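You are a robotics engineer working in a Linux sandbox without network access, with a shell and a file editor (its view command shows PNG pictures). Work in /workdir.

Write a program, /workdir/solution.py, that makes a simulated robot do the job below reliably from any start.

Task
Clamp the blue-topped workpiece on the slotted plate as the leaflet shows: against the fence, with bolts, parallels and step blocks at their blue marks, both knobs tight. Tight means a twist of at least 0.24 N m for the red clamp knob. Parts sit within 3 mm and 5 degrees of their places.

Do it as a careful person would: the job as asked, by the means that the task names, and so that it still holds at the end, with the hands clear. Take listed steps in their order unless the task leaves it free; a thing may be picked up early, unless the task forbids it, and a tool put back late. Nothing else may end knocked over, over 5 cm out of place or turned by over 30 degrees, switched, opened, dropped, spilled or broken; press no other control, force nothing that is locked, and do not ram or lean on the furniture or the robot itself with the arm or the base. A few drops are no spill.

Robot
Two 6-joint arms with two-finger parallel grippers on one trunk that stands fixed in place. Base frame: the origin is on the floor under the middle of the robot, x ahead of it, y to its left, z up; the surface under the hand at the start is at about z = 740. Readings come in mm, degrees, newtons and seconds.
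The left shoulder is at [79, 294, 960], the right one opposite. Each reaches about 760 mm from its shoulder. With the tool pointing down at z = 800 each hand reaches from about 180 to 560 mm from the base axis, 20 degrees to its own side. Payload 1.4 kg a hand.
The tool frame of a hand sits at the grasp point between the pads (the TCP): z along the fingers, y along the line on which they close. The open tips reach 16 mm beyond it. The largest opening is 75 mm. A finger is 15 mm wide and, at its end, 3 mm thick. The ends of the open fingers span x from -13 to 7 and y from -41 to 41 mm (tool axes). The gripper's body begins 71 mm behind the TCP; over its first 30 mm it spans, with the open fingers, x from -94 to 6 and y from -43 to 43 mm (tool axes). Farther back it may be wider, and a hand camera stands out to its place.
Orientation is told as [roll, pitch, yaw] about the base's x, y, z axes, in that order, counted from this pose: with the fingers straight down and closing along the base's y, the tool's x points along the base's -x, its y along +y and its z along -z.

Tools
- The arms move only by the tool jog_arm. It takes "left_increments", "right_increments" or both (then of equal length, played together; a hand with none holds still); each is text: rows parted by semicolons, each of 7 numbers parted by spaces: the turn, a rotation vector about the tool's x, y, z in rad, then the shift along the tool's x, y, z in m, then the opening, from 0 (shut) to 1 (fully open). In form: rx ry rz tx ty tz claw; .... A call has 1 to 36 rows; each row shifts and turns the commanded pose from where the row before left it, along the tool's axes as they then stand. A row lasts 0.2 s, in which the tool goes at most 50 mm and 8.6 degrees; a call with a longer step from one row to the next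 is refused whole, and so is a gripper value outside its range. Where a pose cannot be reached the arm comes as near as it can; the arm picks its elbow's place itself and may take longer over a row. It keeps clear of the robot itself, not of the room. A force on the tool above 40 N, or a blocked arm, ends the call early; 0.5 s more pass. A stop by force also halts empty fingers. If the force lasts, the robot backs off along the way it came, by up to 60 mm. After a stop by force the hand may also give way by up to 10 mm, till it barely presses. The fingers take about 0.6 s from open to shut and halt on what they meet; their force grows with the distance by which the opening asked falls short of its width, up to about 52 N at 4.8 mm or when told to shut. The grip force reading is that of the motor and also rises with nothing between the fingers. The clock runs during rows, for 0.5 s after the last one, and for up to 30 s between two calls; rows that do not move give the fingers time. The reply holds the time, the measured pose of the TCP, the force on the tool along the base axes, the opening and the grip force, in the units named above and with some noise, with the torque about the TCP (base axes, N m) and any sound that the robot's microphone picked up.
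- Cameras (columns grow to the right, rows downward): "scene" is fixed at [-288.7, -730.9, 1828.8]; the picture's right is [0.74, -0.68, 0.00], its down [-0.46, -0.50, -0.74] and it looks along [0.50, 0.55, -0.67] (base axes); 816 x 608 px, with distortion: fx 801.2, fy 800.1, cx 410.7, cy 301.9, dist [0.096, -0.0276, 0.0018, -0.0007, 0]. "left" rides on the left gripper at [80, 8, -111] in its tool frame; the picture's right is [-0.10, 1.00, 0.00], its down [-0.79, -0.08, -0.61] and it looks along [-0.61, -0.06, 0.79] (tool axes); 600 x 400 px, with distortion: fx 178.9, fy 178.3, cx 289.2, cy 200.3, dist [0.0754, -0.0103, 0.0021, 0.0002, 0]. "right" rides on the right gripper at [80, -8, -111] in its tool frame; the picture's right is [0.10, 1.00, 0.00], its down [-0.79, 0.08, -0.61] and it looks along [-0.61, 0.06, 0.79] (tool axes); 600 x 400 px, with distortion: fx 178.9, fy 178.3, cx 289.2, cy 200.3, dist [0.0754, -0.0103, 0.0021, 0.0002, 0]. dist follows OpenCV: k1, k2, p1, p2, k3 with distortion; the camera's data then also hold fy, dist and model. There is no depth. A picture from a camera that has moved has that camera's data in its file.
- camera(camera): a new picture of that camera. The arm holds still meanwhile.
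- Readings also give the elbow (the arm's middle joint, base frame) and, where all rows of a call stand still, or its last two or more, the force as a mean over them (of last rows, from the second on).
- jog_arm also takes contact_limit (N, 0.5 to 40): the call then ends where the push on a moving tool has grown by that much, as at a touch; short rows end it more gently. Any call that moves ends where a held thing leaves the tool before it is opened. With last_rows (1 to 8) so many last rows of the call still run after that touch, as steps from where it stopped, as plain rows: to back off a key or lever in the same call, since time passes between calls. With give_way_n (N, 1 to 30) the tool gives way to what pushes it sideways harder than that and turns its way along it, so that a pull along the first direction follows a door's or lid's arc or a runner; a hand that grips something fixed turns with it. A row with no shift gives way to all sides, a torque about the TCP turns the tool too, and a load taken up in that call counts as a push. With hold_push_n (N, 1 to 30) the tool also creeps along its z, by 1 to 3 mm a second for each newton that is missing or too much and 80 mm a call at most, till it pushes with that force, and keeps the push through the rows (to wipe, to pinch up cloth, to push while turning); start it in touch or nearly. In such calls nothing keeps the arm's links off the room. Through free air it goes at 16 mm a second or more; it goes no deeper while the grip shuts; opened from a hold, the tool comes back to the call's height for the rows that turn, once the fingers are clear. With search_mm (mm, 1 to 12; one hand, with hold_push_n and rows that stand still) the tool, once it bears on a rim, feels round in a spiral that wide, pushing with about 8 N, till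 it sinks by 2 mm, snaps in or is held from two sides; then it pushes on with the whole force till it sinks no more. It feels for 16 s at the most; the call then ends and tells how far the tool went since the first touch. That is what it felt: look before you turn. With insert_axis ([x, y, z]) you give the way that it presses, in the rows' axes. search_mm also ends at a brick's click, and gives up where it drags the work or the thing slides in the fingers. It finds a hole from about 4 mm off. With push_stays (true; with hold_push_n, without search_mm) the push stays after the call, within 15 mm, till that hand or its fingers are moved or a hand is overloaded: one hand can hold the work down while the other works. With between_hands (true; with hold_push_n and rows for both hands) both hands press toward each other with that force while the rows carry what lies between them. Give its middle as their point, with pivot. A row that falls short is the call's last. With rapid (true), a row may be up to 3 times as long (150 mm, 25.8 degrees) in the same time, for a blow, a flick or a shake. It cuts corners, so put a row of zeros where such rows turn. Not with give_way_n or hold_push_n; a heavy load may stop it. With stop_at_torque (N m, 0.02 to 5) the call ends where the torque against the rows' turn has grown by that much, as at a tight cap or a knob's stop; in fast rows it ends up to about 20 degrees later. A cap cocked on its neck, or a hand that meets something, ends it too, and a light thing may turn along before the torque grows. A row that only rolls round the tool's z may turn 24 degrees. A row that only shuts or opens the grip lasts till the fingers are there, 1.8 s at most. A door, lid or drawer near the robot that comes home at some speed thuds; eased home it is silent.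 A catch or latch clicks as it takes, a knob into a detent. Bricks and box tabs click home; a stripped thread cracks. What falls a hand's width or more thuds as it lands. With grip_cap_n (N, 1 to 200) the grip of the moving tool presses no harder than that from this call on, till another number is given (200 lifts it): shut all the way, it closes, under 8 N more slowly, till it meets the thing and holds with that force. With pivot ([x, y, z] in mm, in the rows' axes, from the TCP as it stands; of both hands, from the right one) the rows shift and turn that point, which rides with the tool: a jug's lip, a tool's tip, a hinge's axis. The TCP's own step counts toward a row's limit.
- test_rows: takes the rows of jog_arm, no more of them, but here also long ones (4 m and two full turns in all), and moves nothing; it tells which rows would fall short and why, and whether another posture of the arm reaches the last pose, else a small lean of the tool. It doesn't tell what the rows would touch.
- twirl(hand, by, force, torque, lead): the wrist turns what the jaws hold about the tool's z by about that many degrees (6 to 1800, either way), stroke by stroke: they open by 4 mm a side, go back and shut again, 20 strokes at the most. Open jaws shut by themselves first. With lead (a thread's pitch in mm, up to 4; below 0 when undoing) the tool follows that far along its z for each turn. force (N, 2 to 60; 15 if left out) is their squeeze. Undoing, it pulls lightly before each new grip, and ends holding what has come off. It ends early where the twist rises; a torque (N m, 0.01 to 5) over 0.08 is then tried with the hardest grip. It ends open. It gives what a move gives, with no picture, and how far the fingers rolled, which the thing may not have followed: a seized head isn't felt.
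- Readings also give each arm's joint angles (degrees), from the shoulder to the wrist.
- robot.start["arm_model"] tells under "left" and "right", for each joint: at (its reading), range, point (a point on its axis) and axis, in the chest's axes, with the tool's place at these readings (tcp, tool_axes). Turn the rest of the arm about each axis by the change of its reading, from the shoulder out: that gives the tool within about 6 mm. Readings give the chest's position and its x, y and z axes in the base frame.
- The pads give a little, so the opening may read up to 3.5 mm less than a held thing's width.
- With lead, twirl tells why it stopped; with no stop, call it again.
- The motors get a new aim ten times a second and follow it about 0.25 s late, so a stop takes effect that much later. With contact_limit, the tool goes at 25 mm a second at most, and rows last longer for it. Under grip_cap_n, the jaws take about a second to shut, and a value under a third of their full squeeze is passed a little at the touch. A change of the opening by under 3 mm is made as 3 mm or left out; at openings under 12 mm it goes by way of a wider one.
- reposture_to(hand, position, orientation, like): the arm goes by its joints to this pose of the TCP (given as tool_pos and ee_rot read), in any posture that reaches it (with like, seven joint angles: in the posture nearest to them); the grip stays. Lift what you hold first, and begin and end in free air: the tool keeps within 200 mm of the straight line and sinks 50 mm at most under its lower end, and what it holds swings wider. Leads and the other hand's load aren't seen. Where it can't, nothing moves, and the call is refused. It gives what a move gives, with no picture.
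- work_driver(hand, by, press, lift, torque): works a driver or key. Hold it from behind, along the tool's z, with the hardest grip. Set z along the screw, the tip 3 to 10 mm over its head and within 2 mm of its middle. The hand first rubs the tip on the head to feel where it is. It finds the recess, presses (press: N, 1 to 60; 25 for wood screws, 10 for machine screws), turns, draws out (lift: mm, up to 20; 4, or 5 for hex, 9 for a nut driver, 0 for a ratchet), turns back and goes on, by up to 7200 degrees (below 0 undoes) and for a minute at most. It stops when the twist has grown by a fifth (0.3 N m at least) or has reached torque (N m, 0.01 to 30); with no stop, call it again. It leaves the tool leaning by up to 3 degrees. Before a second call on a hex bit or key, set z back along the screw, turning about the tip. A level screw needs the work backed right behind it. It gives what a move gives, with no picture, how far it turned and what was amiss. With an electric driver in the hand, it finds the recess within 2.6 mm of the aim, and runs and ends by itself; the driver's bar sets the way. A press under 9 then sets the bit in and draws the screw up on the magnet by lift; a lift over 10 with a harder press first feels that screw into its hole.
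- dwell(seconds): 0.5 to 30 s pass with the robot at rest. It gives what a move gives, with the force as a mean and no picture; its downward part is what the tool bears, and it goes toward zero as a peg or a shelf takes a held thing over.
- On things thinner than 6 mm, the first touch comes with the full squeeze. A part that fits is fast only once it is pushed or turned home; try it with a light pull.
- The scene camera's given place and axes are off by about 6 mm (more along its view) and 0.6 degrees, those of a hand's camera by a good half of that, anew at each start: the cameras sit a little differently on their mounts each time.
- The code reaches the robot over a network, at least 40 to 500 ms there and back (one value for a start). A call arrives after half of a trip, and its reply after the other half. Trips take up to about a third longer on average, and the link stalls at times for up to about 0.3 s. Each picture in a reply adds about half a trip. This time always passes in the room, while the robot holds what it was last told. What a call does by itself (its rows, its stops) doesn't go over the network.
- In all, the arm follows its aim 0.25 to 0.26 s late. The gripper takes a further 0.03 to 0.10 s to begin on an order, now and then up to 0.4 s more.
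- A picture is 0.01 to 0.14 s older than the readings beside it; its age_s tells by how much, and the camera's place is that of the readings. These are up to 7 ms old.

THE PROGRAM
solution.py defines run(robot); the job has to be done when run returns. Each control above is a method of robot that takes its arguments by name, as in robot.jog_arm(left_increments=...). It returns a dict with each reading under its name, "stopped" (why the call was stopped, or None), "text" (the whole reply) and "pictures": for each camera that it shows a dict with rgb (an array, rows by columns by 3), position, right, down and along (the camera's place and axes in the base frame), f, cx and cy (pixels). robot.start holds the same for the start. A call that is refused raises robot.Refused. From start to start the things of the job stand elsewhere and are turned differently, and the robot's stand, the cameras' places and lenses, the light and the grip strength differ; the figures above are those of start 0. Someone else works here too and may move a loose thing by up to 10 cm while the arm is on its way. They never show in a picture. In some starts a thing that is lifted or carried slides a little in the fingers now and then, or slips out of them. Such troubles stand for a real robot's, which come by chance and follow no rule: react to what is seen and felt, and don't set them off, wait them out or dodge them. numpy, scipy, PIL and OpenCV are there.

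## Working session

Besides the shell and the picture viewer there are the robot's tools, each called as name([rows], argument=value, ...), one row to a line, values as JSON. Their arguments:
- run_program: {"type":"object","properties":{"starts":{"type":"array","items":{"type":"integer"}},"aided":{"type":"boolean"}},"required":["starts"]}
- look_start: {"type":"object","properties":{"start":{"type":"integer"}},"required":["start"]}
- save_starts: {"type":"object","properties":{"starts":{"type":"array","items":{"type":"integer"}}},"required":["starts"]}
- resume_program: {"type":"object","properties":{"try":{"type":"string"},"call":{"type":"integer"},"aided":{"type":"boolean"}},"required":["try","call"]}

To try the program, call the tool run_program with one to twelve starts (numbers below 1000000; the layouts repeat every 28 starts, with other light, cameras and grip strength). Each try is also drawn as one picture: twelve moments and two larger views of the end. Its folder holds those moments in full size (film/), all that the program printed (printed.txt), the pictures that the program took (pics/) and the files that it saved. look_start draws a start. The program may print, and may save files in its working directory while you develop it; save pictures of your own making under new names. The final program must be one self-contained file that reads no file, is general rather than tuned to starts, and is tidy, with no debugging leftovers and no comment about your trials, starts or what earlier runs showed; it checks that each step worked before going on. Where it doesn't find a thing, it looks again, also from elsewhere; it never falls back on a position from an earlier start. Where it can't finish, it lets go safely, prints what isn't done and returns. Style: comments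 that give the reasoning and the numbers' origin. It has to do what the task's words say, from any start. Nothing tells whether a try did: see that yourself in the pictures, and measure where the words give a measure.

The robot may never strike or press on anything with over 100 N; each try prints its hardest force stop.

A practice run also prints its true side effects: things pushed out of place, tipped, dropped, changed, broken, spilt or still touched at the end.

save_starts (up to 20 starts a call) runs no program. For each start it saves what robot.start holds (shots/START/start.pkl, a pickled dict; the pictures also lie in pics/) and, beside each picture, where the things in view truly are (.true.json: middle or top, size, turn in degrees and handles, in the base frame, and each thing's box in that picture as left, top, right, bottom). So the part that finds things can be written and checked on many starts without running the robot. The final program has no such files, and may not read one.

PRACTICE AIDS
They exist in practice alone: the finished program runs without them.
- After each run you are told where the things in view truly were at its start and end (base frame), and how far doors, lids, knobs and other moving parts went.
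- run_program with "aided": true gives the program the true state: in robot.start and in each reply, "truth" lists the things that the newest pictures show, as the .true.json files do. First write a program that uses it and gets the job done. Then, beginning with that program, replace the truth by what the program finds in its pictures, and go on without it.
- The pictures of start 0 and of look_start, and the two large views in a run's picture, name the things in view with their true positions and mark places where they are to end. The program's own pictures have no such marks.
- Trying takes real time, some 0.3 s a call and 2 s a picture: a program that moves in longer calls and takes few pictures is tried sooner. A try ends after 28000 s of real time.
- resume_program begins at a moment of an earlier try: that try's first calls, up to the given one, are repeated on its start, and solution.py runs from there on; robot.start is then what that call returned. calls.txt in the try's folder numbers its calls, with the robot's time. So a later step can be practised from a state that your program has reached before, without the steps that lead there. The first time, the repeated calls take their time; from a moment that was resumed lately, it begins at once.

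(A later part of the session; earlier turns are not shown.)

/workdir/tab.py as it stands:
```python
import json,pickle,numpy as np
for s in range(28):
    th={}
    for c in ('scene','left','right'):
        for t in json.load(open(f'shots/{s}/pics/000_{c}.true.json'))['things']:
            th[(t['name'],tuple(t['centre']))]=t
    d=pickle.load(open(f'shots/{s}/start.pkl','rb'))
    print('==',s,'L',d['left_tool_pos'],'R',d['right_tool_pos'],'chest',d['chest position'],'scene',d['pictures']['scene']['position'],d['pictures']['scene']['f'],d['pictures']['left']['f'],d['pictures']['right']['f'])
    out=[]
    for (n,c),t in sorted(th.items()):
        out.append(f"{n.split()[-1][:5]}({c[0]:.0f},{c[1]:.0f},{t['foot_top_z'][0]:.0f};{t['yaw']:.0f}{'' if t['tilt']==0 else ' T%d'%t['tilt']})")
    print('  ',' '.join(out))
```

```bash
cd /workdir && cat vis0.py && cat mont.py && cat geo.py && ls runs runs/009_start1/pics
```

```text
import numpy as np, cv2
from scipy.spatial.transform import Rotation as Rot
from geo import load, camR
def hom(R=np.eye(3),t=(0,0,0)):
    T=np.eye(4);T[:3,:3]=R;T[:3,3]=t;return T
def inv(T): return hom(T[:3,:3].T,-T[:3,:3].T@T[:3,3])
def app(T,X): return X@T[:3,:3].T+T[:3,3]
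def twist(x): return hom(cv2.Rodrigues(np.radians(np.array(x[3:6],float)))[0],x[:3])
def untwist(T): return np.r_[T[:3,3],np.degrees(Rot.from_matrix(T[:3,:3]).as_rotvec())]
class View:
    def __init__(s,p):
        s.img=p['rgb'].astype(np.float32);s.f=np.array([p['f'],p['fy']]);s.c=np.array([p['cx'],p['cy']]);s.dist=np.array(p['dist'],float)
        s.read=hom(camR(p),p['position']);s.T=s.read.copy()
        s.mask=np.ones(s.img.shape[:2],bool)
    def pix(s,Y):
        z=np.maximum(Y[...,2],1e-3);x=Y[...,0]/z;y=Y[...,1]/z
        k1,k2,p1,p2,_=s.dist;r=x*x+y*y;rr=np.minimum(r,5);d=1+k1*rr+k2*rr*rr
        return np.stack([x*d+2*p1*x*y+p2*(rr+2*x*x),y*d+p1*(rr+2*y*y)+2*p2*x*y],-1)*s.f+s.c
    def proj(s,X): return s.pix(app(inv(s.T),np.array(X,float)))
    def at(s,uv):
        return cv2.remap(s.img,uv[...,0].astype('f4'),uv[...,1].astype('f4'),cv2.INTER_LINEAR,borderMode=cv2.BORDER_REPLICATE)
    def ok(s,uv,m=3):
        h,w=s.mask.shape;i=np.round(uv).astype(int)
        return (i[:,0]>=m)&(i[:,0]<w-m)&(i[:,1]>=m)&(i[:,1]<h-m)&s.mask[i[:,1].clip(0,h-1),i[:,0].clip(0,w-1)]
    def ray(s,uv):
        K=np.array([[s.f[0],0,s.c[0]],[0,s.f[1],s.c[1]],[0,0,1]])
        n=cv2.undistortPointsIter(np.array(uv,float).reshape(-1,1,2),K,s.dist,None,None,(3,50,1e-9)).reshape(-1,2)
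        return np.c_[n,np.ones(len(n))]@s.T[:3,:3].T
    def onz(s,uv,z):
        d=s.ray(uv);o=s.T[:3,3];return o+d*((z-o[2])/d[:,2])[:,None]
    def rect(s,O,U,V,w,h,k):
        u,v=np.meshgrid(np.arange(int(w*k))/k,np.arange(int(h*k))/k)
        uv=s.proj(np.array(O,float)+u[...,None]*np.array(U)+v[...,None]*np.array(V))
        return cv2.remap(s.img,uv[...,0].astype('f4'),uv[...,1].astype('f4'),cv2.INTER_CUBIC)
def plate_marks(D):
    # segments (x0,y0,x1,y1,kind): kind 0 = metal on the left of the direction, red on its right; 1 = blue line; 2 = outer rim
    S=[];h=D['slot']/2;e=D['land'];p=D['pitch']
    def loop(pts,kind,tag,close=True):
        for k,(a,b) in enumerate(zip(pts,pts[1:]+(pts[:1] if close else []))): S.append((*a,*b,kind,f'{tag}{k}'))
    loop([(h,-e),(p-h,-e),(p-h,e),(h,e)],0,'far');loop([(-p+h,-e),(-h,-e),(-h,e),(-p+h,e)],0,'near')
    X,Y=D['X'],D['Y']
    loop([(X,-e),(X,-Y),(-X,-Y),(-X,-e),(-p-h,-e),(-p-h,e),(-X,e),(-X,Y),(X,Y),(X,e),(p+h,e),(p+h,-e)],0,'rim')
    X,Y=D['OX'],D['OY'];loop([(-X,-Y),(X,-Y),(X,Y),(-X,Y)],2,'out')
    for g in (1,-1):
        a,b=g*(D['par']-D['pw']),g*(D['par']+D['pw'])
        loop([(h+1,a),(D['pt'],a),(D['pt'],b),(h+1,b)],1,f'par{g}_',False)
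        loop([(-h-1,a),(-p+h+1,a)],1,f'pna{g}_',False);loop([(-h-1,b),(-p+h+1,b)],1,f'pnb{g}_',False)
        for f in (1,-1): loop([(f*(h+1),g*D['bi']),(f*D['bw'],g*D['bi']),(f*D['bw'],g*(e-2))],1,f'blk{g}{f}_',False)
        t=[(-D['t0'],g*D['tri']),(-D['t1'],g*D['tri']-D['tw']),(-D['t1'],g*D['tri']+D['tw'])];loop(t,3,f'tri{g}_')
        loop([(D['hx']+D['hr']*np.cos(a),g*D['hy']-D['hr']*np.sin(a)) for a in np.arange(12)*np.pi/6],0,f'hole{g}_')
    return S
def sample(S,step=3.):
    P=[];T=[];K=[];I=[]
    for i,(x0,y0,x1,y1,k,tag) in enumerate(S):
        a=np.array([x0,y0,0.]);b=np.array([x1,y1,0.]);L=np.linalg.norm(b-a);n=max(1,int(L/step))
        for t in (np.arange(n)+.5)/n: P.append(a+t*(b-a));T.append((b-a)/L);K.append(k);I.append(i)
    return map(np.array,(P,T,K,I))
D=dict(slot=9.6,land=102,pitch=48,X=62,Y=134,OX=70,OY=142,par=20,pw=6.5,pt=24.0,bi=53.6,bw=14,tri=43,t0=7.5,t1=17,tw=4,hx=32,hy=18,hr=4.1)
def measure(v,P,T,K,L):
    u=v.proj(P);t=v.proj(P+.3*T)-u;t/=np.linalg.norm(t,axis=1)[:,None];n=np.c_[-t[:,1],t[:,0]]   # n points to the right of the direction seen from above
    s=np.arange(-L-2,L+2.01,.5)
    c=sum(v.at(u[:,None]+n[:,None]*s[None,:,None]+o*t[:,None]) for o in (-.8,0,.8))/3
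    g=c[...,1];b=c[...,2]-.5*(c[...,0]+c[...,1]);bb=c[...,2]
    step=lambda a:(a[:,2:-6]+a[:,3:-5]-a[:,5:-3]-a[:,6:-2])/2
    E=np.where((K==0)[:,None],step(g),np.where((K==2)[:,None],step(bb),np.where((K==3)[:,None],step(b),2*b[:,4:-4]-b[:,:-8]-b[:,8:])))
    s=s[4:-4];j=np.argmax(E[:,1:-1]*np.exp(-.5*(s[1:-1]/L)**2),1)+1;r=np.arange(len(u))
    for _ in range(2): j=np.clip(j+np.argmax(np.c_[E[r,j-1],E[r,j],E[r,j+1]],1)-1,1,len(s)-2)
    a,m,z=E[r,j-1],E[r,j],E[r,j+1]
    d=s[j]+.25*(a-z)/np.minimum(a-2*m+z,-1e-3)
    w=np.clip(m/20,0,1)*(m>6)*(m>=a)*(m>=z)*v.ok(u)
    return u,n,d,w
def fit_plate(v,S,Ls=(10,8,6,4,3,2,2)):
    P,T,K,I=sample(S)
    for L in Ls:
        u,n,d,w=measure(v,P,T,K,L);w=w*(app(inv(v.T),P)[:,2]>20)
        Y=app(inv(v.T),P);res=lambda x:((v.pix(app(inv(twist(x)),Y))-u)*n).sum(1)
        J=np.array([res(e*.01)/.01 for e in np.eye(6)]).T;x=np.zeros(6)
        for sc in (L,L/2,L/4,L/8,L/8):
            r=d-J@x;W=w/(1+(r/max(sc,.35))**2)**2
            H=J.T@(J*W[:,None])+np.eye(6)*1e-3;x=np.linalg.solve(H,J.T@(W*d))
        v.T=v.T@twist(x)
    return dict(P=P,T=T,K=K,I=I,u=u,n=n,r=d-J@x,w=w,W=W,H=H)
def hand_mask(v):
    h,w=v.mask.shape;m=np.zeros((h,w),np.uint8)
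    cv2.fillPoly(m,[np.array([[228,172],[245,172],[250,290],[328,290],[322,168],[342,168],[450,280],[380,400],[210,400],[135,280]])],1);v.mask=m==0
def rz4(a): c,s=np.cos(np.radians(a)),np.sin(np.radians(a));return hom(np.array([[c,-s,0],[s,c,0],[0,0,1]]))
def find_plate(v,S):
    k=2.5;x,y=np.meshgrid(np.arange(200,720,k),np.arange(-380,380,k),indexing='ij')
    X=np.stack([x,y,0*x+768],-1);uv=v.proj(X);c=v.at(uv);ok=v.ok(uv.reshape(-1,2)).reshape(x.shape)
    red=((c[...,0]-c[...,1])/(c[...,0]+c[...,1]+20)).astype('f4');red=np.where(ok,red-np.median(red[ok]),0).clip(-.15,.15).astype('f4')
    best=[]
    for a in range(-24,25,4):
        px,py=np.meshgrid(np.arange(-130,130.1,k),np.arange(-170,170.1,k),indexing='ij');Q=np.abs(app(rz4(-a),np.stack([px,py,0*px],-1)))
        t=np.where((Q[...,0]<70)&(Q[...,1]<142),-1.,0);t[(Q[...,0]<62)&(Q[...,1]<134)&((Q[...,1]>102)|(Q[...,0]<4.8)|(abs(Q[...,0]-48)<4.8))]=1.5
        m=cv2.matchTemplate(red,t.astype('f4'),cv2.TM_CCORR);i,j=np.unravel_index(m.argmax(),m.shape)
        best.append((m[i,j],hom(t=[x[i,0]+130,y[0,j]+170,768])@rz4(a)))
    best.sort(key=lambda b:-b[0]);T0=v.T.copy();out=None
    for sc,W in best[:4]:
        v.T=inv(W)@T0;F=fit_plate(v,S)
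        if out is None or F['W'].sum()>out[0]: out=(F['W'].sum(),v.T,F)
    v.T=out[1];return T0@inv(v.T),out[2]
import sys,cv2,numpy as np
def mont(files,out,cols=3,scale=1.0,labels=None):
    ims=[cv2.imread(f) if isinstance(f,str) else f for f in files]
    ims=[cv2.resize(i,None,fx=scale,fy=scale,interpolation=cv2.INTER_AREA if scale<1 else cv2.INTER_CUBIC) for i in ims]
    h=max(i.shape[0] for i in ims);w=max(i.shape[1] for i in ims)
    rows=(len(ims)+cols-1)//cols
    M=np.zeros((rows*h,cols*w,3),np.uint8)
    for k,i in enumerate(ims):
        r,c=divmod(k,cols);M[r*h:r*h+i.shape[0],c*w:c*w+i.shape[1]]=i
        if labels: cv2.putText(M,str(labels[k]),(c*w+5,r*h+18),0,0.6,(0,255,255),2)
    cv2.imwrite(out,M)
if __name__=='__main__':
    mont(sys.argv[4:],sys.argv[1],int(sys.argv[2]),float(sys.argv[3]),labels=[f.split('/')[-1][:-4] for f in sys.argv[4:]])
import numpy as np, cv2, json, pickle
from scipy.spatial.transform import Rotation as Rot
R0=np.diag([-1.,1,-1])
def rpy2R(r): return Rot.from_euler('xyz',r,degrees=True).as_matrix()@R0
def R2rpy(R): return Rot.from_matrix(R@R0.T).as_euler('xyz',degrees=True)
def camKD(p):
    return np.array([[p['f'],0,p['cx']],[0,p['fy'],p['cy']],[0,0,1.]]),np.array(p['dist'],float)
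def camR(p):
    R=np.array([p['right'],p['down'],p['along']],float).T
    u,_,vt=np.linalg.svd(R);return u@vt
def ray(p,uv):
    K,D=camKD(p)
    n=cv2.undistortPointsIter(np.array(uv,float).reshape(-1,1,2),K,D,None,None,(3,50,1e-9)).reshape(-1,2)
    d=np.c_[n,np.ones(len(n))]@camR(p).T
    return d/np.linalg.norm(d,axis=1)[:,None]
def onz(p,uv,z):
    d=ray(p,uv);o=np.array(p['position'],float)
    return o+d*((z-o[2])/d[:,2])[:,None]
def proj(p,X):
    K,D=camKD(p);X=(np.array(X,float).reshape(-1,3)-p['position'])@camR(p)
    return cv2.projectPoints(X,np.zeros(3),np.zeros(3),K,D)[0].reshape(-1,2)
def load(path):
    p=json.load(open(path[:-4]+'.json'));p['rgb']=cv2.imread(path)[:,:,::-1].copy();return p
runs:
002_start1
004_start0
005_start1
006_start1
007_start13
007_start2
008_start12
008_start16
008_start18
008_start25
008_start3
008_start9
009_start1

runs/009_start1/pics:
000_left.json
000_left.png
000_right.json
000_right.png
000_scene.json
000_scene.png
004_right.json
004_right.png
005_scene.json
005_scene.png
007_right.json
007_right.png
008_scene.json
008_scene.png
010_right.json
010_right.png
011_scene.json
011_scene.png
013_right.json
013_right.png
014_scene.json
014_scene.png
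017_right.json
017_right.png
018_scene.json
018_scene.png
```

```bash
cd /workdir && python mont.py tmp/m.png 3 0.9 runs/009_start1/pics/004_right.png runs/009_start1/pics/007_right.png runs/009_start1/pics/010_right.png runs/009_start1/pics/013_right.png runs/009_start1/pics/017_right.png && python mont.py tmp/m2.png 3 0.75 runs/009_start1/pics/0*_scene.png; cat solution.py | tail -40; python tab.py | head -60
```

```text
    return np.array([80,8*sg,-111.]),np.c_[r,np.cross(a,r),a]
HULL=np.array([[7,41,16],[7,-41,16],[-13,41,16],[-13,-41,16],[-94,60,-60],[-94,-60,-60],[6,75,-50],[6,-75,-50],[105,0,-111],[80,25,-90],[80,-25,-90],[100,0,-135],[-130,0,-200]])
def look_pose(sg,T,d,az,el,zmin,rng,xmax=640):
    best=None;c,Rc=cam_in_tool(sg);T=np.array(T,float)
    az,el=np.radians([az,el]);C=T+d*np.array([-np.cos(az)*np.cos(el),-np.sin(az)*np.cos(el),np.sin(el)])
    for pitch in range(0,-91,-5):
      for yaw in range(-150,151,10):
        R=rpy2R([0,pitch,yaw]);p=C-R@c;v=(T-C)@R@Rc
        if v[2]<=0: continue
        u=v[:2]/v[2]
        if not(abs(u[0])<0.9 and -0.75<u[1]<-0.3): continue
        H=p+HULL@R.T
        if H[:,2].min()<zmin or (H[:,0]-(H[:,2]-740)*0.59).max()>xmax: continue
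        q=ik(p,R,sg)
        if q is None or q[2]<25 or (q<LO+4).any() or (q>HI-4).any(): continue
        cost=abs(u[0])+abs(u[1]+0.5)+abs(q[5])/200
        if best is None or cost<best[0]: best=(cost,p,R)
    return best and best[1:]
def jline(a,q0,q1):
    n=1
    while True:
        P=[fk(q0+(q1-q0)*k/n,a.sg) for k in range(n+1)]
        if all(np.linalg.norm(x[0]-y[0])<45 and np.degrees(Rot.from_matrix(x[1].T@y[1]).magnitude())<8 for x,y in zip(P,P[1:])): return P[1:]
        n+=1
def hop(a,p,R,zs=870):
    def up(p,R):
        h=max(0,zs-(p+HULL@R.T)[:,2].min())
        for back in range(0,100,10):
            for hh in (h,h*.8,h*.6):
                q=ik(p+[-back,0,hh],R,a.sg)
                if q is not None and q[2]>18: return q
        return ik(p,R,a.sg)
    q=[ik(a.p,a.R,a.sg),up(a.p,a.R),up(p,R),ik(p,R,a.sg)]
    a.path(sum([jline(a,x,y) for x,y in zip(q,q[1:]) if abs(x-y).max()>1e-6],[]));a.rep()
def run(robot):
    L=Arm(robot,'left');Rr=Arm(robot,'right')
    hop(Rr,np.array([400,-110,1080.]),rpy2R([0,-35,70]))
    for y in (0,-60,-90,-130,40):
        hop(L,np.array([400,90 if y>-80 else 60,930.]),rpy2R([0,0,y]));Rr.pic();LOG[-1]['other']=strip(L.last);robot.camera(camera='scene')
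    save()
== 0 L [338.3, 204.3, 965.3] R [279.7, -439.6, 990.9] chest [-0.0, -0.0, 960.2] scene [-288.7 -730.9 1828.8] 801.2 178.9 178.9
   workp(262,321,740;96) strip(323,-498,740;0) knob(253,-9,740;-31) knob(317,-272,748;178) strip(273,-486,740;0) paral(271,242,740;72) paral(352,281,740;-173) bolt(529,-294,748;-93) bolt(532,-226,748;-93) fence(513,-128,740;-157) clamp(409,266,740;-82) clamp(538,216,740;-94) block(543,124,740;83) block(645,345,740;-131) washe(379,-286,757;-93) washe(382,-218,757;-93)
== 1 L [249.6, 478.0, 963.7] R [274.6, -447.2, 963.9] chest [0.1, -0.2, 959.9] scene [ 128.2 -487.  1659.5] 722.9 178.9 178.9
   workp(292,365,740;-88) strip(373,-448,740;0) knob(291,-142,740;-163) knob(296,-272,740;35) strip(323,-436,740;0) paral(381,279,740;-87) paral(401,373,740;-160) bolt(585,-193,748;-91) bolt(586,-125,748;-91) fence(597,-270,740;64) clamp(586,256,740;-54) clamp(606,343,740;-91) block(669,318,740;-158) block(672,385,740;18) washe(435,-190,757;-91) washe(436,-122,757;-91)
== 2 L [254.3, 475.9, 1023.1] R [271.9, -449.6, 998.3] chest [0.1, -0.2, 960.1] scene [ 105.1 -448.3 1692.7] 695.5 178.9 178.9
   workp(299,210,740;-100) strip(373,-498,740;0) knob(339,-68,740;119) knob(386,-243,748;121) strip(323,-486,740;0) paral(378,260,740;-23) paral(483,313,740;91) bolt(567,-158,748;-74) bolt(585,-223,748;-74) fence(494,-191,750;-97) clamp(489,231,740;179) clamp(570,319,740;-136) block(597,235,740;-172) block(649,330,740;-121) washe(422,-198,757;-74) washe(440,-264,757;-74)
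== 3 L [277.1, 443.2, 1012.9] R [301.0, -145.5, 966.0] chest [0.0, 0.0, 960.0] scene [-275.4 -850.3 2160.8] 801.2 178.9 178.9
   cap(330,-405,740;0) workp(262,272,740;-30) board(409,-289,740;-86) knob(223,-346,740;-57) knob(292,-193,740;-67 T180) paral(275,88,740;-17) paral(353,219,740;-7) bolt(517,-248,748;-86) bolt(521,-316,748;-86) fence(531,-80,740;153) clamp(429,250,740;-95) clamp(578,231,740;-60) block(497,155,740;91) block(645,259,740;-64) washe(367,-257,757;-86) washe(371,-325,757;-86)
== 4 L [232.7, 494.3, 1024.7] R [287.0, -425.9, 962.3] chest [0.2, 0.1, 960.0] scene [  10.   879.9 1071.6] 656.0 178.9 178.9
   workp(257,184,740;-82) strip(323,-448,740;0) knob(240,-55,740;-57) knob(259,-245,740;-137) strip(273,-436,740;0) paral(284,367,740;-139) paral(481,353,740;3) bolt(535,-246,748;-93) bolt(539,-178,748;-93) fence(506,-172,748;78) clamp(420,315,740;-91) clamp(545,347,740;-100) block(518,260,740;134) block(701,373,740;-20) washe(385,-238,757;-93) washe(389,-170,757;-93)
== 5 L [284.1, 430.8, 1001.7] R [331.8, -213.4, 965.7] chest [0.1, -0.1, 960.1] scene [ 256.   -81.6 1807.1] 613.7 178.9 178.9
   cap(430,-405,740;0) workp(354,234,740;146) board(500,-272,740;-90) knob(358,-146,740;-98) knob(378,-267,748;37) paral(383,123,740;-63) paral(463,219,740;-20) bolt(610,-306,748;-90) bolt(610,-238,748;-90) fence(550,-355,740;161) clamp(537,219,740;-118) clamp(602,268,740;-80) block(607,135,740;-7) block(662,191,740;60) washe(460,-306,757;-90) washe(460,-238,757;-90)
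== 6 L [288.8, 425.1, 963.0] R [322.5, -226.4, 965.6] chest [0.1, 0.0, 960.1] scene [  94.5  439.  1611.6] 743.3 178.9 178.9
   workp(369,172,740;22) bowl(260,615,748;0) knob(332,-334,740;177) knob(389,-242,740;-172) washe(330,615,757;0) paral(450,150,740;-137) paral(584,190,740;-93) bolt(617,-379,748;-91) bolt(618,-311,748;-91) fence(509,-311,748;-96) clamp(546,270,740;89) clamp(671,172,740;-113) block(641,75,740;173) block(733,207,740;105) washe(467,-376,757;-91) washe(468,-308,757;-91)
== 7 L [318.9, 95.6, 966.2] R [284.5, -173.7, 1016.5] chest [0.0, -0.0, 959.8] scene [ 119.7 -773.2 1265.4] 673.8 178.9 178.9
   cap(330,-405,740;0) workp(246,243,740;174) board(400,-272,740;-90) knob(254,-113,740;171) knob(268,-348,740;118) paral(317,170,740;-45) paral(350,257,740;-91) bolt(510,-306,748;-90) bolt(510,-238,748;-90) fence(455,-243,748;92) clamp(341,316,740;37) clamp(500,218,740;113) block(579,296,740;6) block(584,229,740;-43) washe(360,-306,757;-90) washe(360,-238,757;-90)
== 8 L [244.7, 485.3, 1028.1] R [317.5, -100.8, 965.9] chest [0.1, -0.1, 960.1] scene [-285.4  967.9 1518.7] 801.2 178.9 178.9
   cap(380,-305,740;0) workp(306,373,740;-167) board(455,-198,740;-97) knob(304,-91,740;152) knob(311,-196,748;94) paral(349,242,740;-92) paral(372,299,740;-123) bolt(560,-244,748;-97) bolt(568,-176,748;-97) fence(511,-93,740;176) clamp(458,356,740;-81) clamp(515,322,740;-80) block(574,247,740;-73) block(600,315,740;-91) washe(411,-227,757;-97) washe(419,-159,757;-97)
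== 9 L [349.9, 189.2, 965.9] R [269.7, -457.4, 963.7] chest [-0.1, -0.1, 960.0] scene [ 230.3 -195.7 1840.9] 453.0 178.9 178.9
   workp(356,236,740;45) strip(423,-498,740;0) knob(327,-211,740;135) knob(351,-57,740;-36) strip(373,-486,740;0) paral(368,141,740;-33) paral(451,246,740;-83) bolt(627,-173,748;-86) bolt(632,-241,748;-86) fence(572,-158,738;-94 T13) clamp(532,274,740;-86) clamp(612,255,740;137) block(637,155,740;150) block(760,321,740;55) washe(477,-183,757;-86) washe(482,-251,757;-86)
== 10 L [242.5, 489.0, 963.4] R [323.9, -84.3, 965.7] chest [0.0, -0.1, 960.0] scene [  97.8 -166.4 2088.5] 801.2 178.9 178.9
   cap(380,-305,740;0) workp(321,348,740;-125) board(450,-172,740;-90) knob(307,-279,740;-137) knob(307,-10,740;123) paral(305,250,740;-58) paral(411,372,740;105) bolt(560,-206,748;-90) bolt(560,-138,748;-90) fence(477,-211,748;-24) clamp(498,352,740;-82) clamp(543,343,740;-90) block(579,207,740;-149) block(593,329,740;180) washe(410,-206,757;-90) washe(410,-138,757;-90)
== 11 L [250.4, 107.0, 1018.0] R [271.9, -449.9, 988.2] chest [0.0, -0.1, 959.9] scene [ 174.1  220.6 1759.5] 693.8 178.9 178.9
   workp(282,286,740;-65) strip(323,-498,740;0) knob(237,-243,740;-69) knob(301,-144,740;164) strip(273,-486,740;0) paral(364,286,740;145) paral(371,362,740;-109) bolt(520,-288,748;-93) bolt(524,-220,748;-93) fence(446,-131,740;-47) clamp(444,323,740;-81) clamp(505,307,740;-79) block(536,201,740;56) block(614,313,740;-35) washe(371,-280,757;-93) washe(374,-212,757;-93)
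== 12 L [292.6, 420.7, 1008.0] R [305.0, -249.4, 987.1] chest [0.1, 0.0, 960.1] scene [ 251.9  -48.1 1836. ] 629.5 178.9 178.9
   workp(362,228,740;-158) board(500,-322,740;-90) bowl(260,615,748;0) knob(361,-462,740;50) knob(402,-221,740;-112) washe(330,615,757;0) paral(398,134,740;131) paral(621,98,740;-75) bolt(610,-356,748;-90) bolt(610,-288,748;-90) fence(568,-364,748;-96 T90) clamp(501,152,740;168) clamp(602,207,740;-94) block(623,-27,740;97) block(674,197,740;140) washe(460,-288,757;-90)
== 13 L [286.4, 425.9, 986.5] R [320.5, -224.3, 965.0] chest [-0.0, 0.0, 960.0] scene [ 120.   232.3 1760.6] 736.6 178.9 178.9
   workp(265,211,740;-73) board(426,-287,740;-85) nut(285,615,748;0) knob(230,-239,740;-121) knob(269,-401,740;75) paral(354,230,740;-64) paral(382,161,740;-40) bolt(532,-243,748;-85) bolt(538,-311,748;-85) fence(462,-245,748;-6) clamp(449,145,740;93) clamp(604,216,740;-73) block(531,-21,740;-160) block(545,240,740;-87) washe(383,-257,757;-85) washe(389,-324,757;-85)
== 14 L [269.9, 45.7, 965.8] R [314.3, -237.1, 1021.5] chest [0.0, -0.1, 959.9] scene [-175.5 -606.2 1944.7] 801.2 178.9 178.9
   cap(330,-405,740;0) workp(281,230,740;146) board(426,-259,740;-92) knob(249,-127,740;122) knob(313,-290,748;-92) paral(259,150,740;-122) paral(389,289,740;-20) bolt(535,-297,748;-92) bolt(537,-229,748;-92) fence(537,-374,740;145) clamp(424,207,740;150) clamp(498,271,740;-86) block(523,108,740;-3) block(538,184,740;-86) washe(385,-292,757;-92) washe(388,-224,757;-92)
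== 15 L [273.8, 451.2, 963.2] R [253.5, -476.4, 963.5] chest [-0.2, 0.1, 960.0] scene [-322.5  945.6 2101.1] 801.2 178.9 178.9
   workp(310,210,740;-164) strip(373,-548,740;0) knob(312,-188,740;176) knob(354,-318,748;-36) strip(323,-536,740;0) paral(356,327,740;172) paral(411,190,740;73) bolt(586,-273,748;-88) bolt(588,-341,748;-88) fence(555,-148,740;51) clamp(499,239,740;-92) clamp(595,260,740;-86) block(568,106,740;168) block(673,249,740;71) washe(436,-279,757;-88) washe(438,-347,757;-88)
== 16 L [285.1, 435.9, 964.1] R [295.3, -155.0, 1004.1] chest [0.0, 0.1, 960.0] scene [ -21.2 -979.3 1574.8] 801.2 178.9 178.9
   workp(347,264,740;-87) bowl(260,665,748;0) knob(349,-413,738;-19 T13) knob(409,-225,748;113) washe(330,665,757;0) paral(388,133,740;-66) paral(454,231,740;-92) bolt(599,-292,748;-95) bolt(604,-225,748;-95) fence(524,-359,740;150) clamp(542,223,740;-90) clamp(603,226,740;-88) block(617,113,740;107) block(711,261,740;53) washe(449,-279,757;-95) washe(455,-211,757;-95)
== 17 L [267.1, 455.1, 963.5] R [256.6, -467.7, 1009.4] chest [-0.2, 0.1, 960.2] scene [ 197.6 -202.1 1820.1] 593.6 178.9 178.9
   workp(306,124,740;10) strip(373,-548,740;0) knob(280,-128,740;-82) knob(346,-339,748;70) strip(323,-536,740;0) paral(451,229,740;-148) paral(467,318,740;15) bolt(578,-334,748;-95) bolt(583,-266,748;-95) fence(546,-182,740;86) clamp(349,231,740;126) clamp(557,103,740;-87) block(586,177,740;176) block(671,249,740;-150) washe(428,-321,757;-95) washe(434,-254,757;-95)
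== 18 L [302.1, 400.6, 963.0] R [209.6, -515.2, 1006.6] chest [0.0, 0.0, 959.9] scene [ -187.3 -1074.4  2158.3] 801.2 178.9 178.9
   workp(316,221,740;-37) bowl(210,565,748;0) nut(335,565,748;0) knob(313,-251,740;174) knob(319,-445,731;-101 T49) washe(280,565,757;0) paral(384,103,740;28) paral(461,142,740;-128) bolt(589,-428,748;-91) bolt(591,-360,748;-91) fence(515,-393,750;-91) clamp(464,223,740;-104) clamp(533,113,740;-117) block(573,-9,740;156) block(631,195,740;28) washe(439,-425,757;-91)
== 19 L [267.1, 62.6, 965.8] R [247.3, -482.1, 1024.8] chest [-0.2, -0.1, 960.0] scene [  66.     3.4 2128.3] 801.2 178.9 178.9
   workp(314,171,740;-21) strip(373,-548,740;0) knob(256,-270,740;-158) knob(384,-302,748;-168) strip(323,-536,740;0) paral(319,323,740;81) paral(396,239,740;27) bolt(583,-247,748;-84) bolt(590,-315,748;-84) fence(492,-201,740;66 T90) clamp(495,254,740;-92) clamp(567,234,740;-101) block(607,75,740;-82) block(717,246,740;30) washe(434,-263,757;-84) washe(441,-330,757;-84)
== 20 L [310.9, 368.4, 963.6] R [267.3, -291.8, 964.0] chest [0.0, 0.1, 960.0] scene [  89.8   59.2 1795.3] 674.2 178.9 178.9
   workp(204,15,740;166) board(368,-359,740;-89) nut(235,565,748;0) knob(251,-380,748;138) knob(277,-479,738;-94 T12) paral(285,124,740;140) paral(406,124,740;93) bolt(477,-322,748;-89) bolt(479,-390,748;-89) fence(406,-446,740;-12) clamp(390,182,740;-92) clamp(500,87,740;-79) block(473,-20,740;-17) block(557,180,740;-92) washe(327,-326,757;-89) washe(329,-394,757;-89)
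== 21 L [293.1, 415.0, 963.8] R [306.5, -247.6, 965.2] chest [0.1, 0.1, 960.0] scene [  -65.  -1285.4  1793.1] 801.2 178.9 178.9
   workp(371,220,740;169) bowl(260,615,748;0) knob(352,-104,740;-152) knob(362,-367,748;-96) washe(330,615,757;0) paral(371,108,740;-72) paral(387,6,740;103) bolt(594,-279,748;-79) bolt(607,-346,748;-79) fence(529,-366,748;32) clamp(544,164,740;-91) clamp(600,194,740;-91) block(634,106,740;76) block(688,200,740;-154) washe(447,-307,757;-79) washe(460,-374,757;-79)
== 22 L [268.6, 52.6, 965.6] R [293.4, -158.9, 1007.0] chest [-0.2, 0.1, 960.0] scene [ 217.8 -643.5 1555.1] 603.2 178.9 178.9
   cap(330,-455,740;0) workp(266,228,740;-148) board(403,-359,740;-90) knob(263,-99,740;-11) knob(315,-259,740;41) paral(314,121,740;180) paral(356,184,740;158) bolt(513,-393,748;-90) bolt(513,-325,748;-90) fence(442,-229,740;-25) clamp(445,178,740;-81) clamp(510,173,740;81) block(518,65,740;-18) block(631,214,740;-48) washe(363,-393,757;-90) washe(363,-325,757;-90)
== 23 L [297.2, 408.2, 995.3] R [303.7, -250.2, 988.7] chest [0.1, 0.0, 960.1] scene [   70.2 -1047.2  1654.9] 801.2 178.9 178.9
   workp(371,113,740;-60) nut(335,565,748;0) knob(288,-298,740;132 T180) knob(300,-482,740;-12) washe(280,565,757;0) paral(304,174,740;12) paral(450,141,740;-174) bolt(584,-390,748;-92) bolt(587,-322,748;-92) fence(541,-319,748;58) clamp(502,130,740;-87) clamp(570,171,740;-65) block(597,48,740;-109) block(715,158,740;72) washe(434,-385,757;-92) washe(437,-317,757;-92)
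== 24 L [311.6, 122.2, 965.9] R [295.5, -154.6, 989.7] chest [-0.2, -0.0, 959.9] scene [ -46.5 -990.6 1499.8] 801.2 178.9 178.9
   cap(330,-405,740;0) workp(266,270,740;-119) board(369,-293,740;-88) knob(233,-349,748;156) knob(275,-185,740;-51 T180) paral(315,187,740;-133) paral(468,308,740;-86) bolt(477,-254,748;-88) bolt(480,-322,748;-88) fence(422,-184,740;85) clamp(385,322,740;57) clamp(513,259,740;-163) block(494,196,740;-96) block(646,264,740;6) washe(328,-261,757;-88) washe(330,-328,757;-88)
== 25 L [264.7, 63.0, 995.6] R [332.7, -295.0, 965.1] chest [0.0, -0.1, 960.0] scene [  -49.8 -1045.5  1587.1] 801.2 178.9 178.9
   cap(430,-455,740;0) cap(525,-455,740;0) workp(386,238,740;173) knob(382,-233,740;-144) knob(391,-292,740;7) paral(354,42,740;159) paral(476,239,740;176) bolt(685,-319,748;-88) bolt(688,-387,748;-88) fence(649,-379,746;136 T80) clamp(522,152,740;-18) clamp(582,232,740;-83) block(643,-61,740;-21) block(651,169,740;-34) washe(535,-326,757;-88) washe(538,-394,757;-88)
== 26 L [315.2, 113.3, 966.0] R [318.6, -233.8, 987.6] chest [-0.0, 0.1, 960.1] scene [ -49.1  309.7 2077.2] 766.3 178.9 178.9
   cap(280,-405,740;0) workp(246,261,740;-112) board(343,-255,740;-91) knob(197,-381,740;-36) knob(219,-153,740;-18 T180) paral(218,145,740;-130) paral(315,228,740;-1) bolt(452,-292,748;-91) bolt(454,-224,748;-91) fence(537,-327,740;133) clamp(395,243,740;-90) clamp(465,193,740;-86) block(477,116,740;-109) block(500,292,740;-25) washe(302,-289,757;-91) washe(304,-221,757;-91)
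== 27 L [271.6, 38.4, 966.1] R [322.4, -226.6, 965.2] chest [-0.2, 0.1, 960.2] scene [  21.6 -906.4 1781.6] 801.2 178.9 178.9
   cap(330,-505,740;0) workp(265,219,740;149) board(411,-395,740;-84) knob(238,-389,740;-51) knob(268,-260,740;-146) paral(316,111,740;-7) paral(474,193,740;82) bolt(517,-349,748;-84) bolt(524,-417,748;-84) fence(485,-267,740;89) clamp(432,116,740;70) clamp(494,113,740;-105) block(526,-20,740;-39) block(553,227,740;91) washe(368,-365,757;-84) washe(375,-433,757;-84)
```

View /workdir/tmp/m.png

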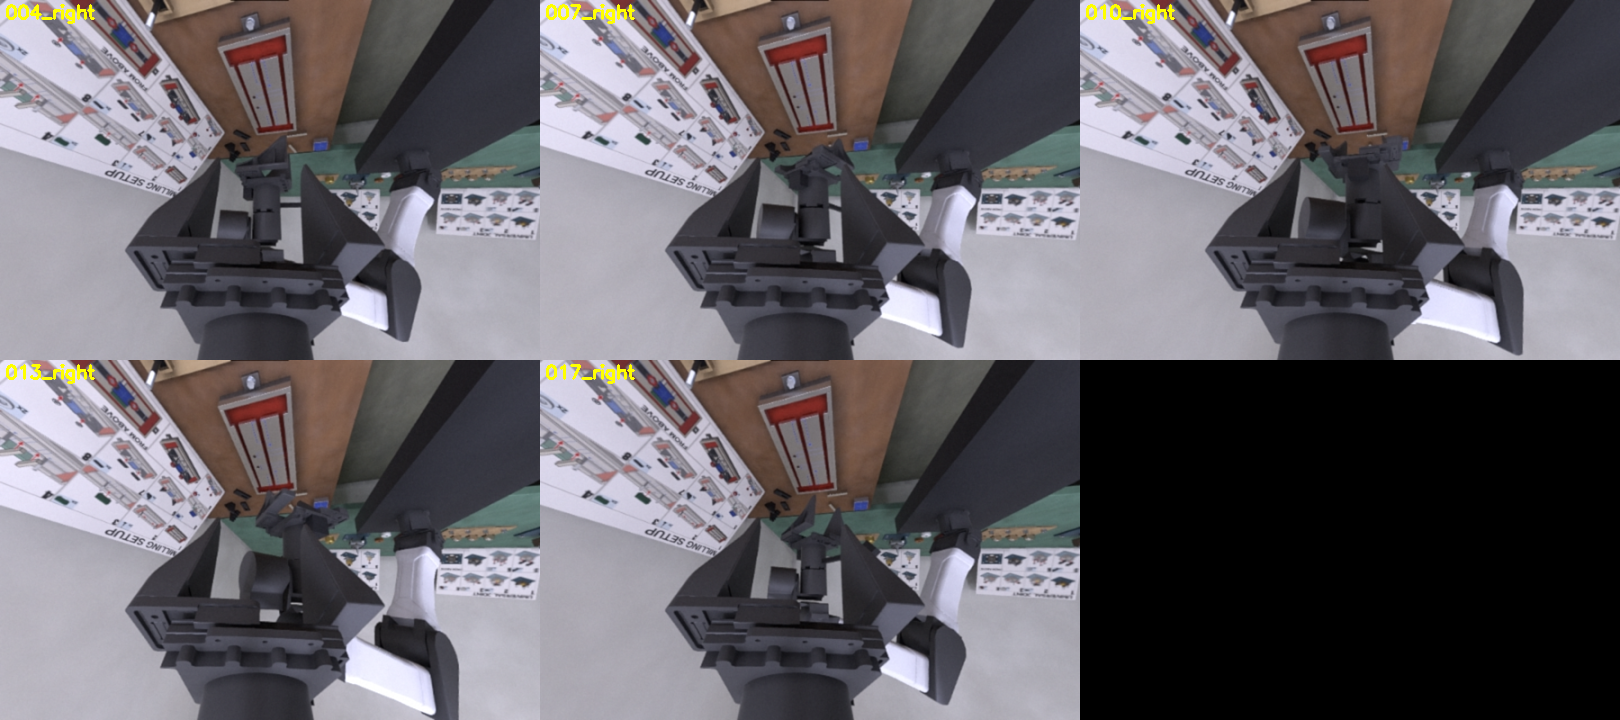

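View /workdir/tmp/m2.png

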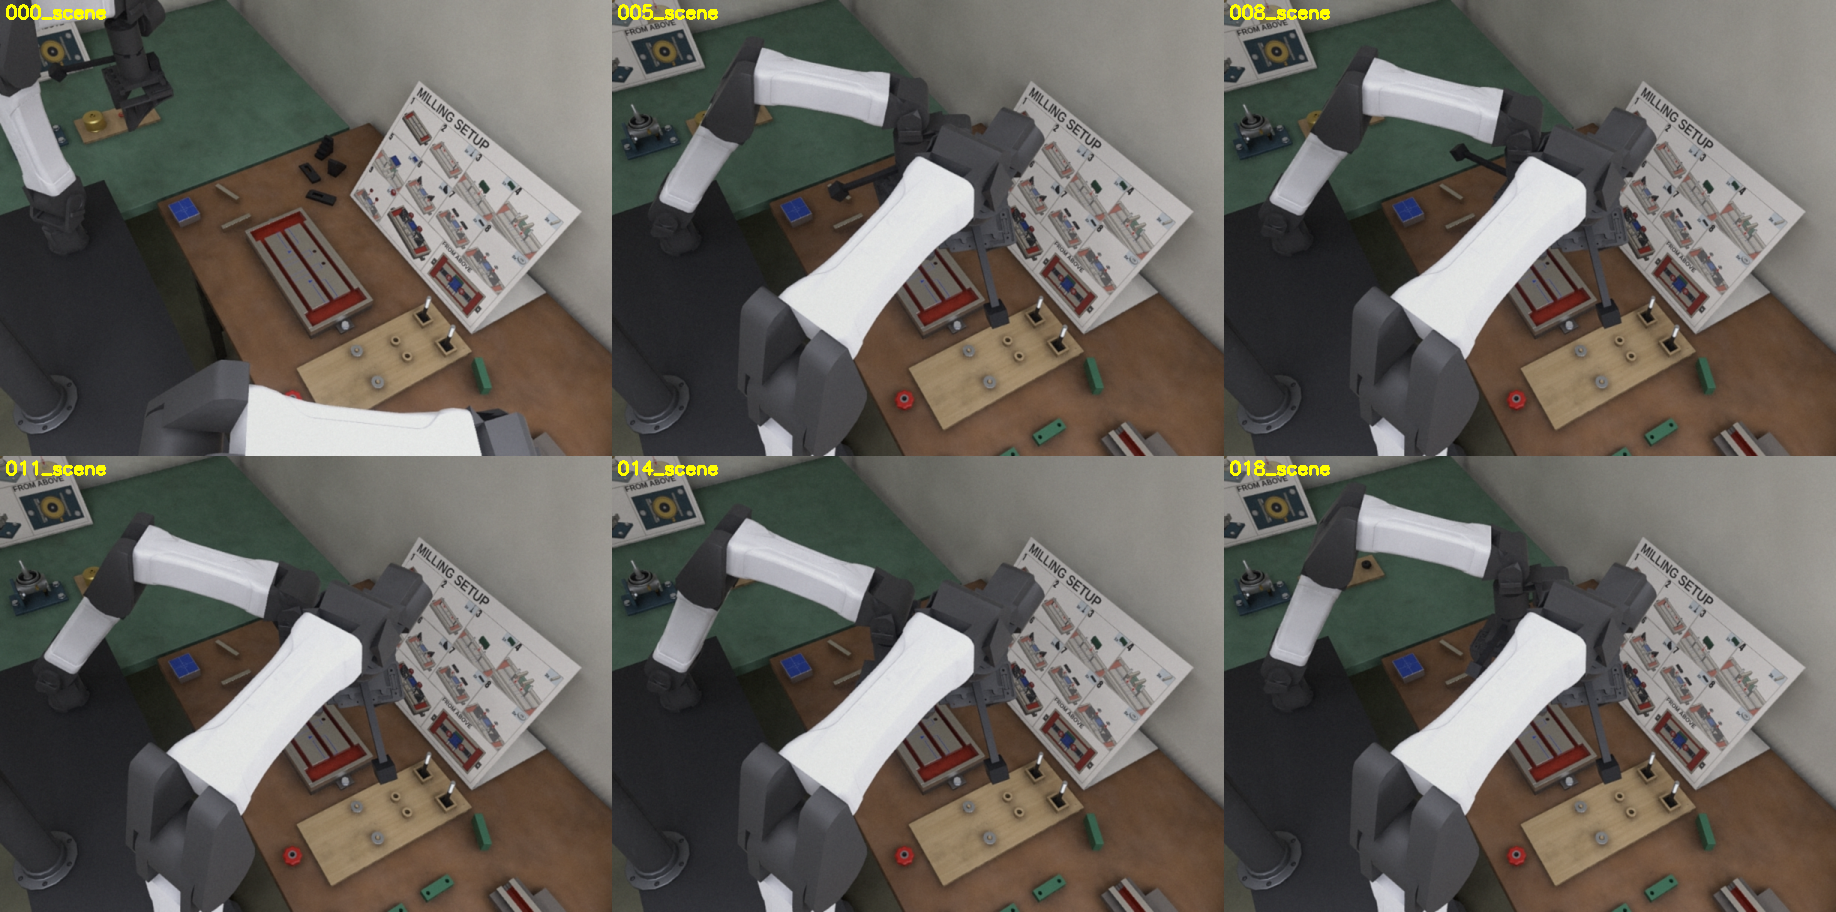

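```bash
cd /workdir && ls tmp | head -80; P=runs/006_start1/pics; python mont.py tmp/m.png 3 1.0 $P/020_*.png $P/022_*.png $P/025_*.png $P/027_*.png $P/030_*.png $P/041_*.png $P/044_*.png $P/046_*.png $P/049_*.png
```

```text
T_002_left.npy
T_005_left.npy
T_007_left.npy
T_010_left.npy
T_012_left.npy
T_015_left.npy
T_017_left.npy
T_027_left.npy
T_034_right.npy
T_036_right.npy
T_039_right.npy
cal_007_start13.pkl
cal_007_start2.pkl
fing.pkl
m.png
m1.png
m2.png
```

View /workdir/tmp/m.png

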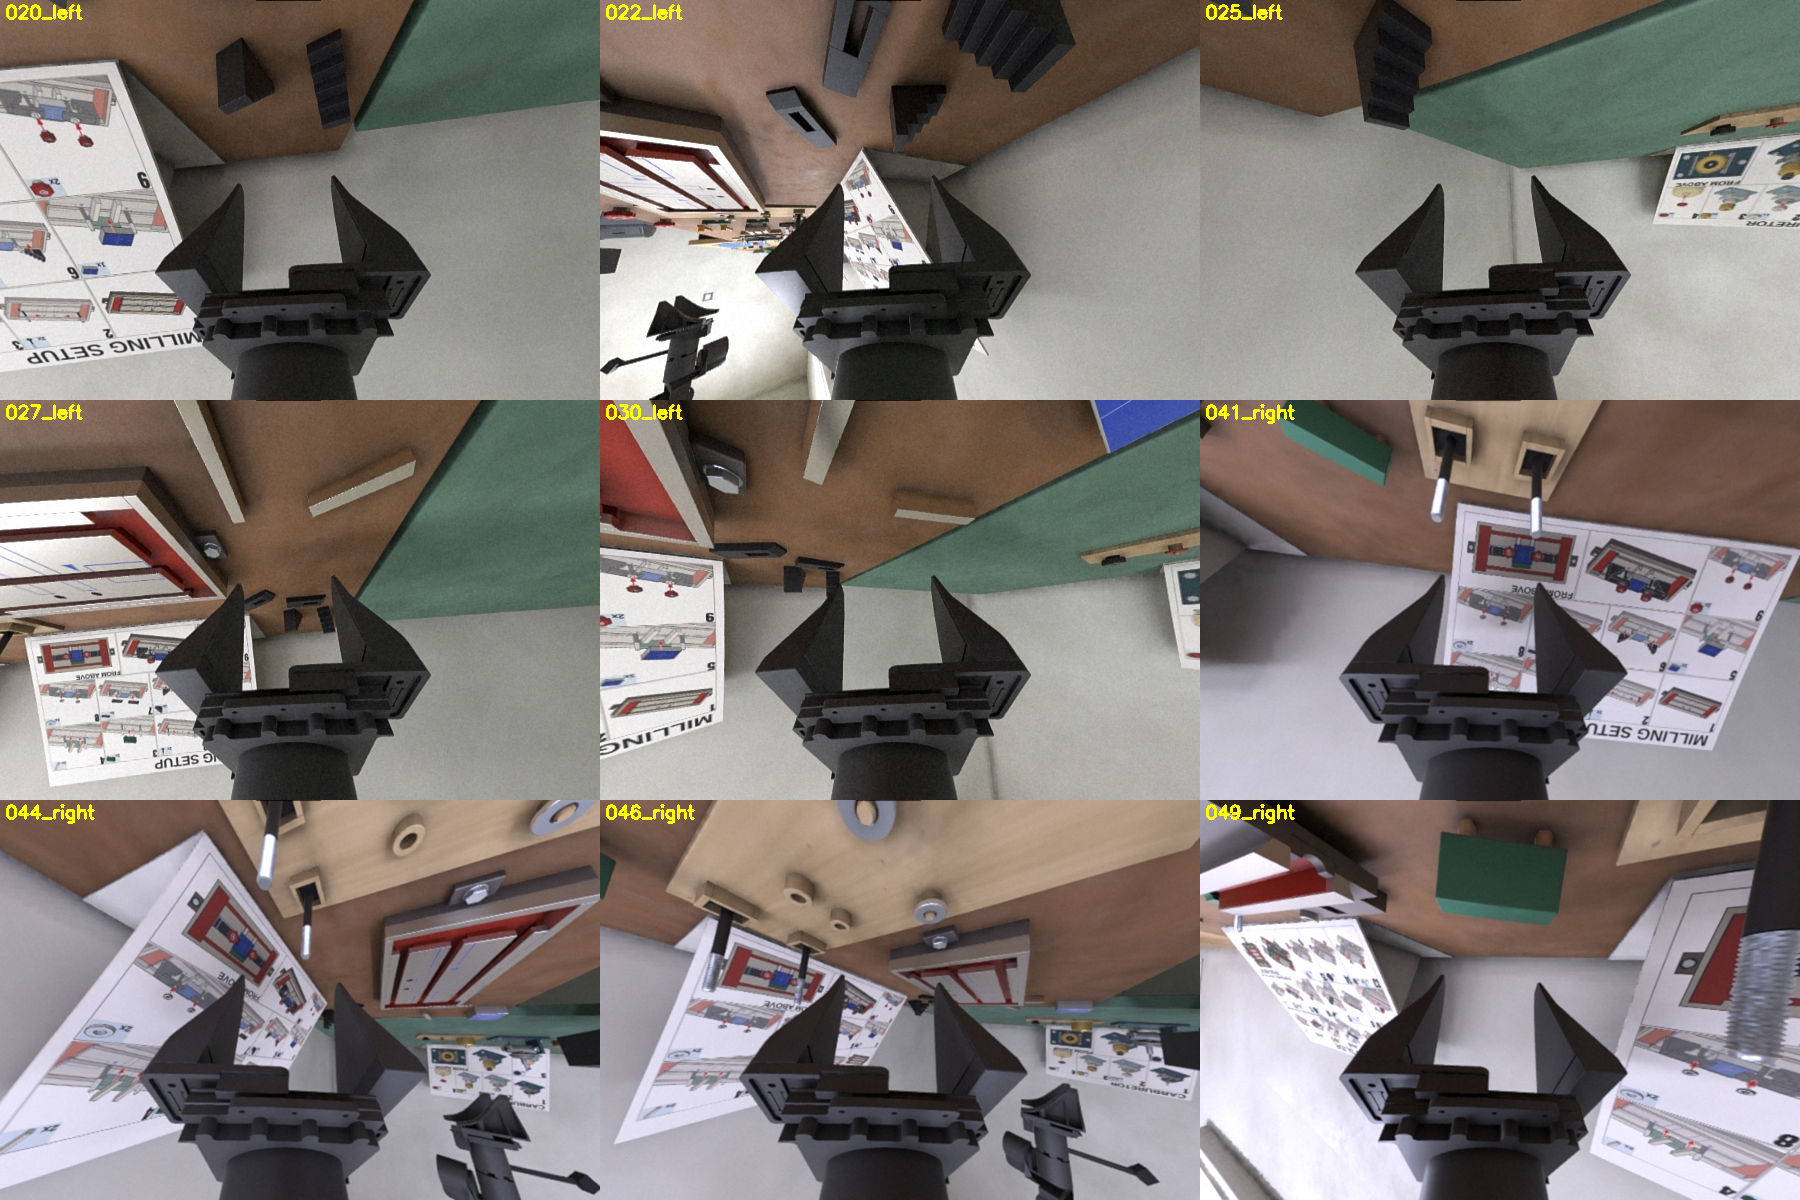

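```bash
cd /workdir && ls runs/004_start0/pics | grep png | tr '\n' ' '; P=runs/006_start1/pics; python mont.py tmp/m.png 3 1.0 $P/002_*.png $P/005_*.png $P/007_*.png $P/010_*.png $P/012_*.png $P/015_*.png $P/017_*.png $P/034_*.png $P/036_*.png;  python mont.py tmp/m2.png 4 0.75 runs/004_start0/pics/*t.png
```

```text
000_left.png 000_right.png 000_scene.png 002_left.png 004_left.png 007_left.png 009_left.png 011_left.png 014_left.png 016_left.png 020_left.png 022_left.png 025_left.png 027_left.png 031_left.png 033_left.png 035_left.png 038_left.png 
```

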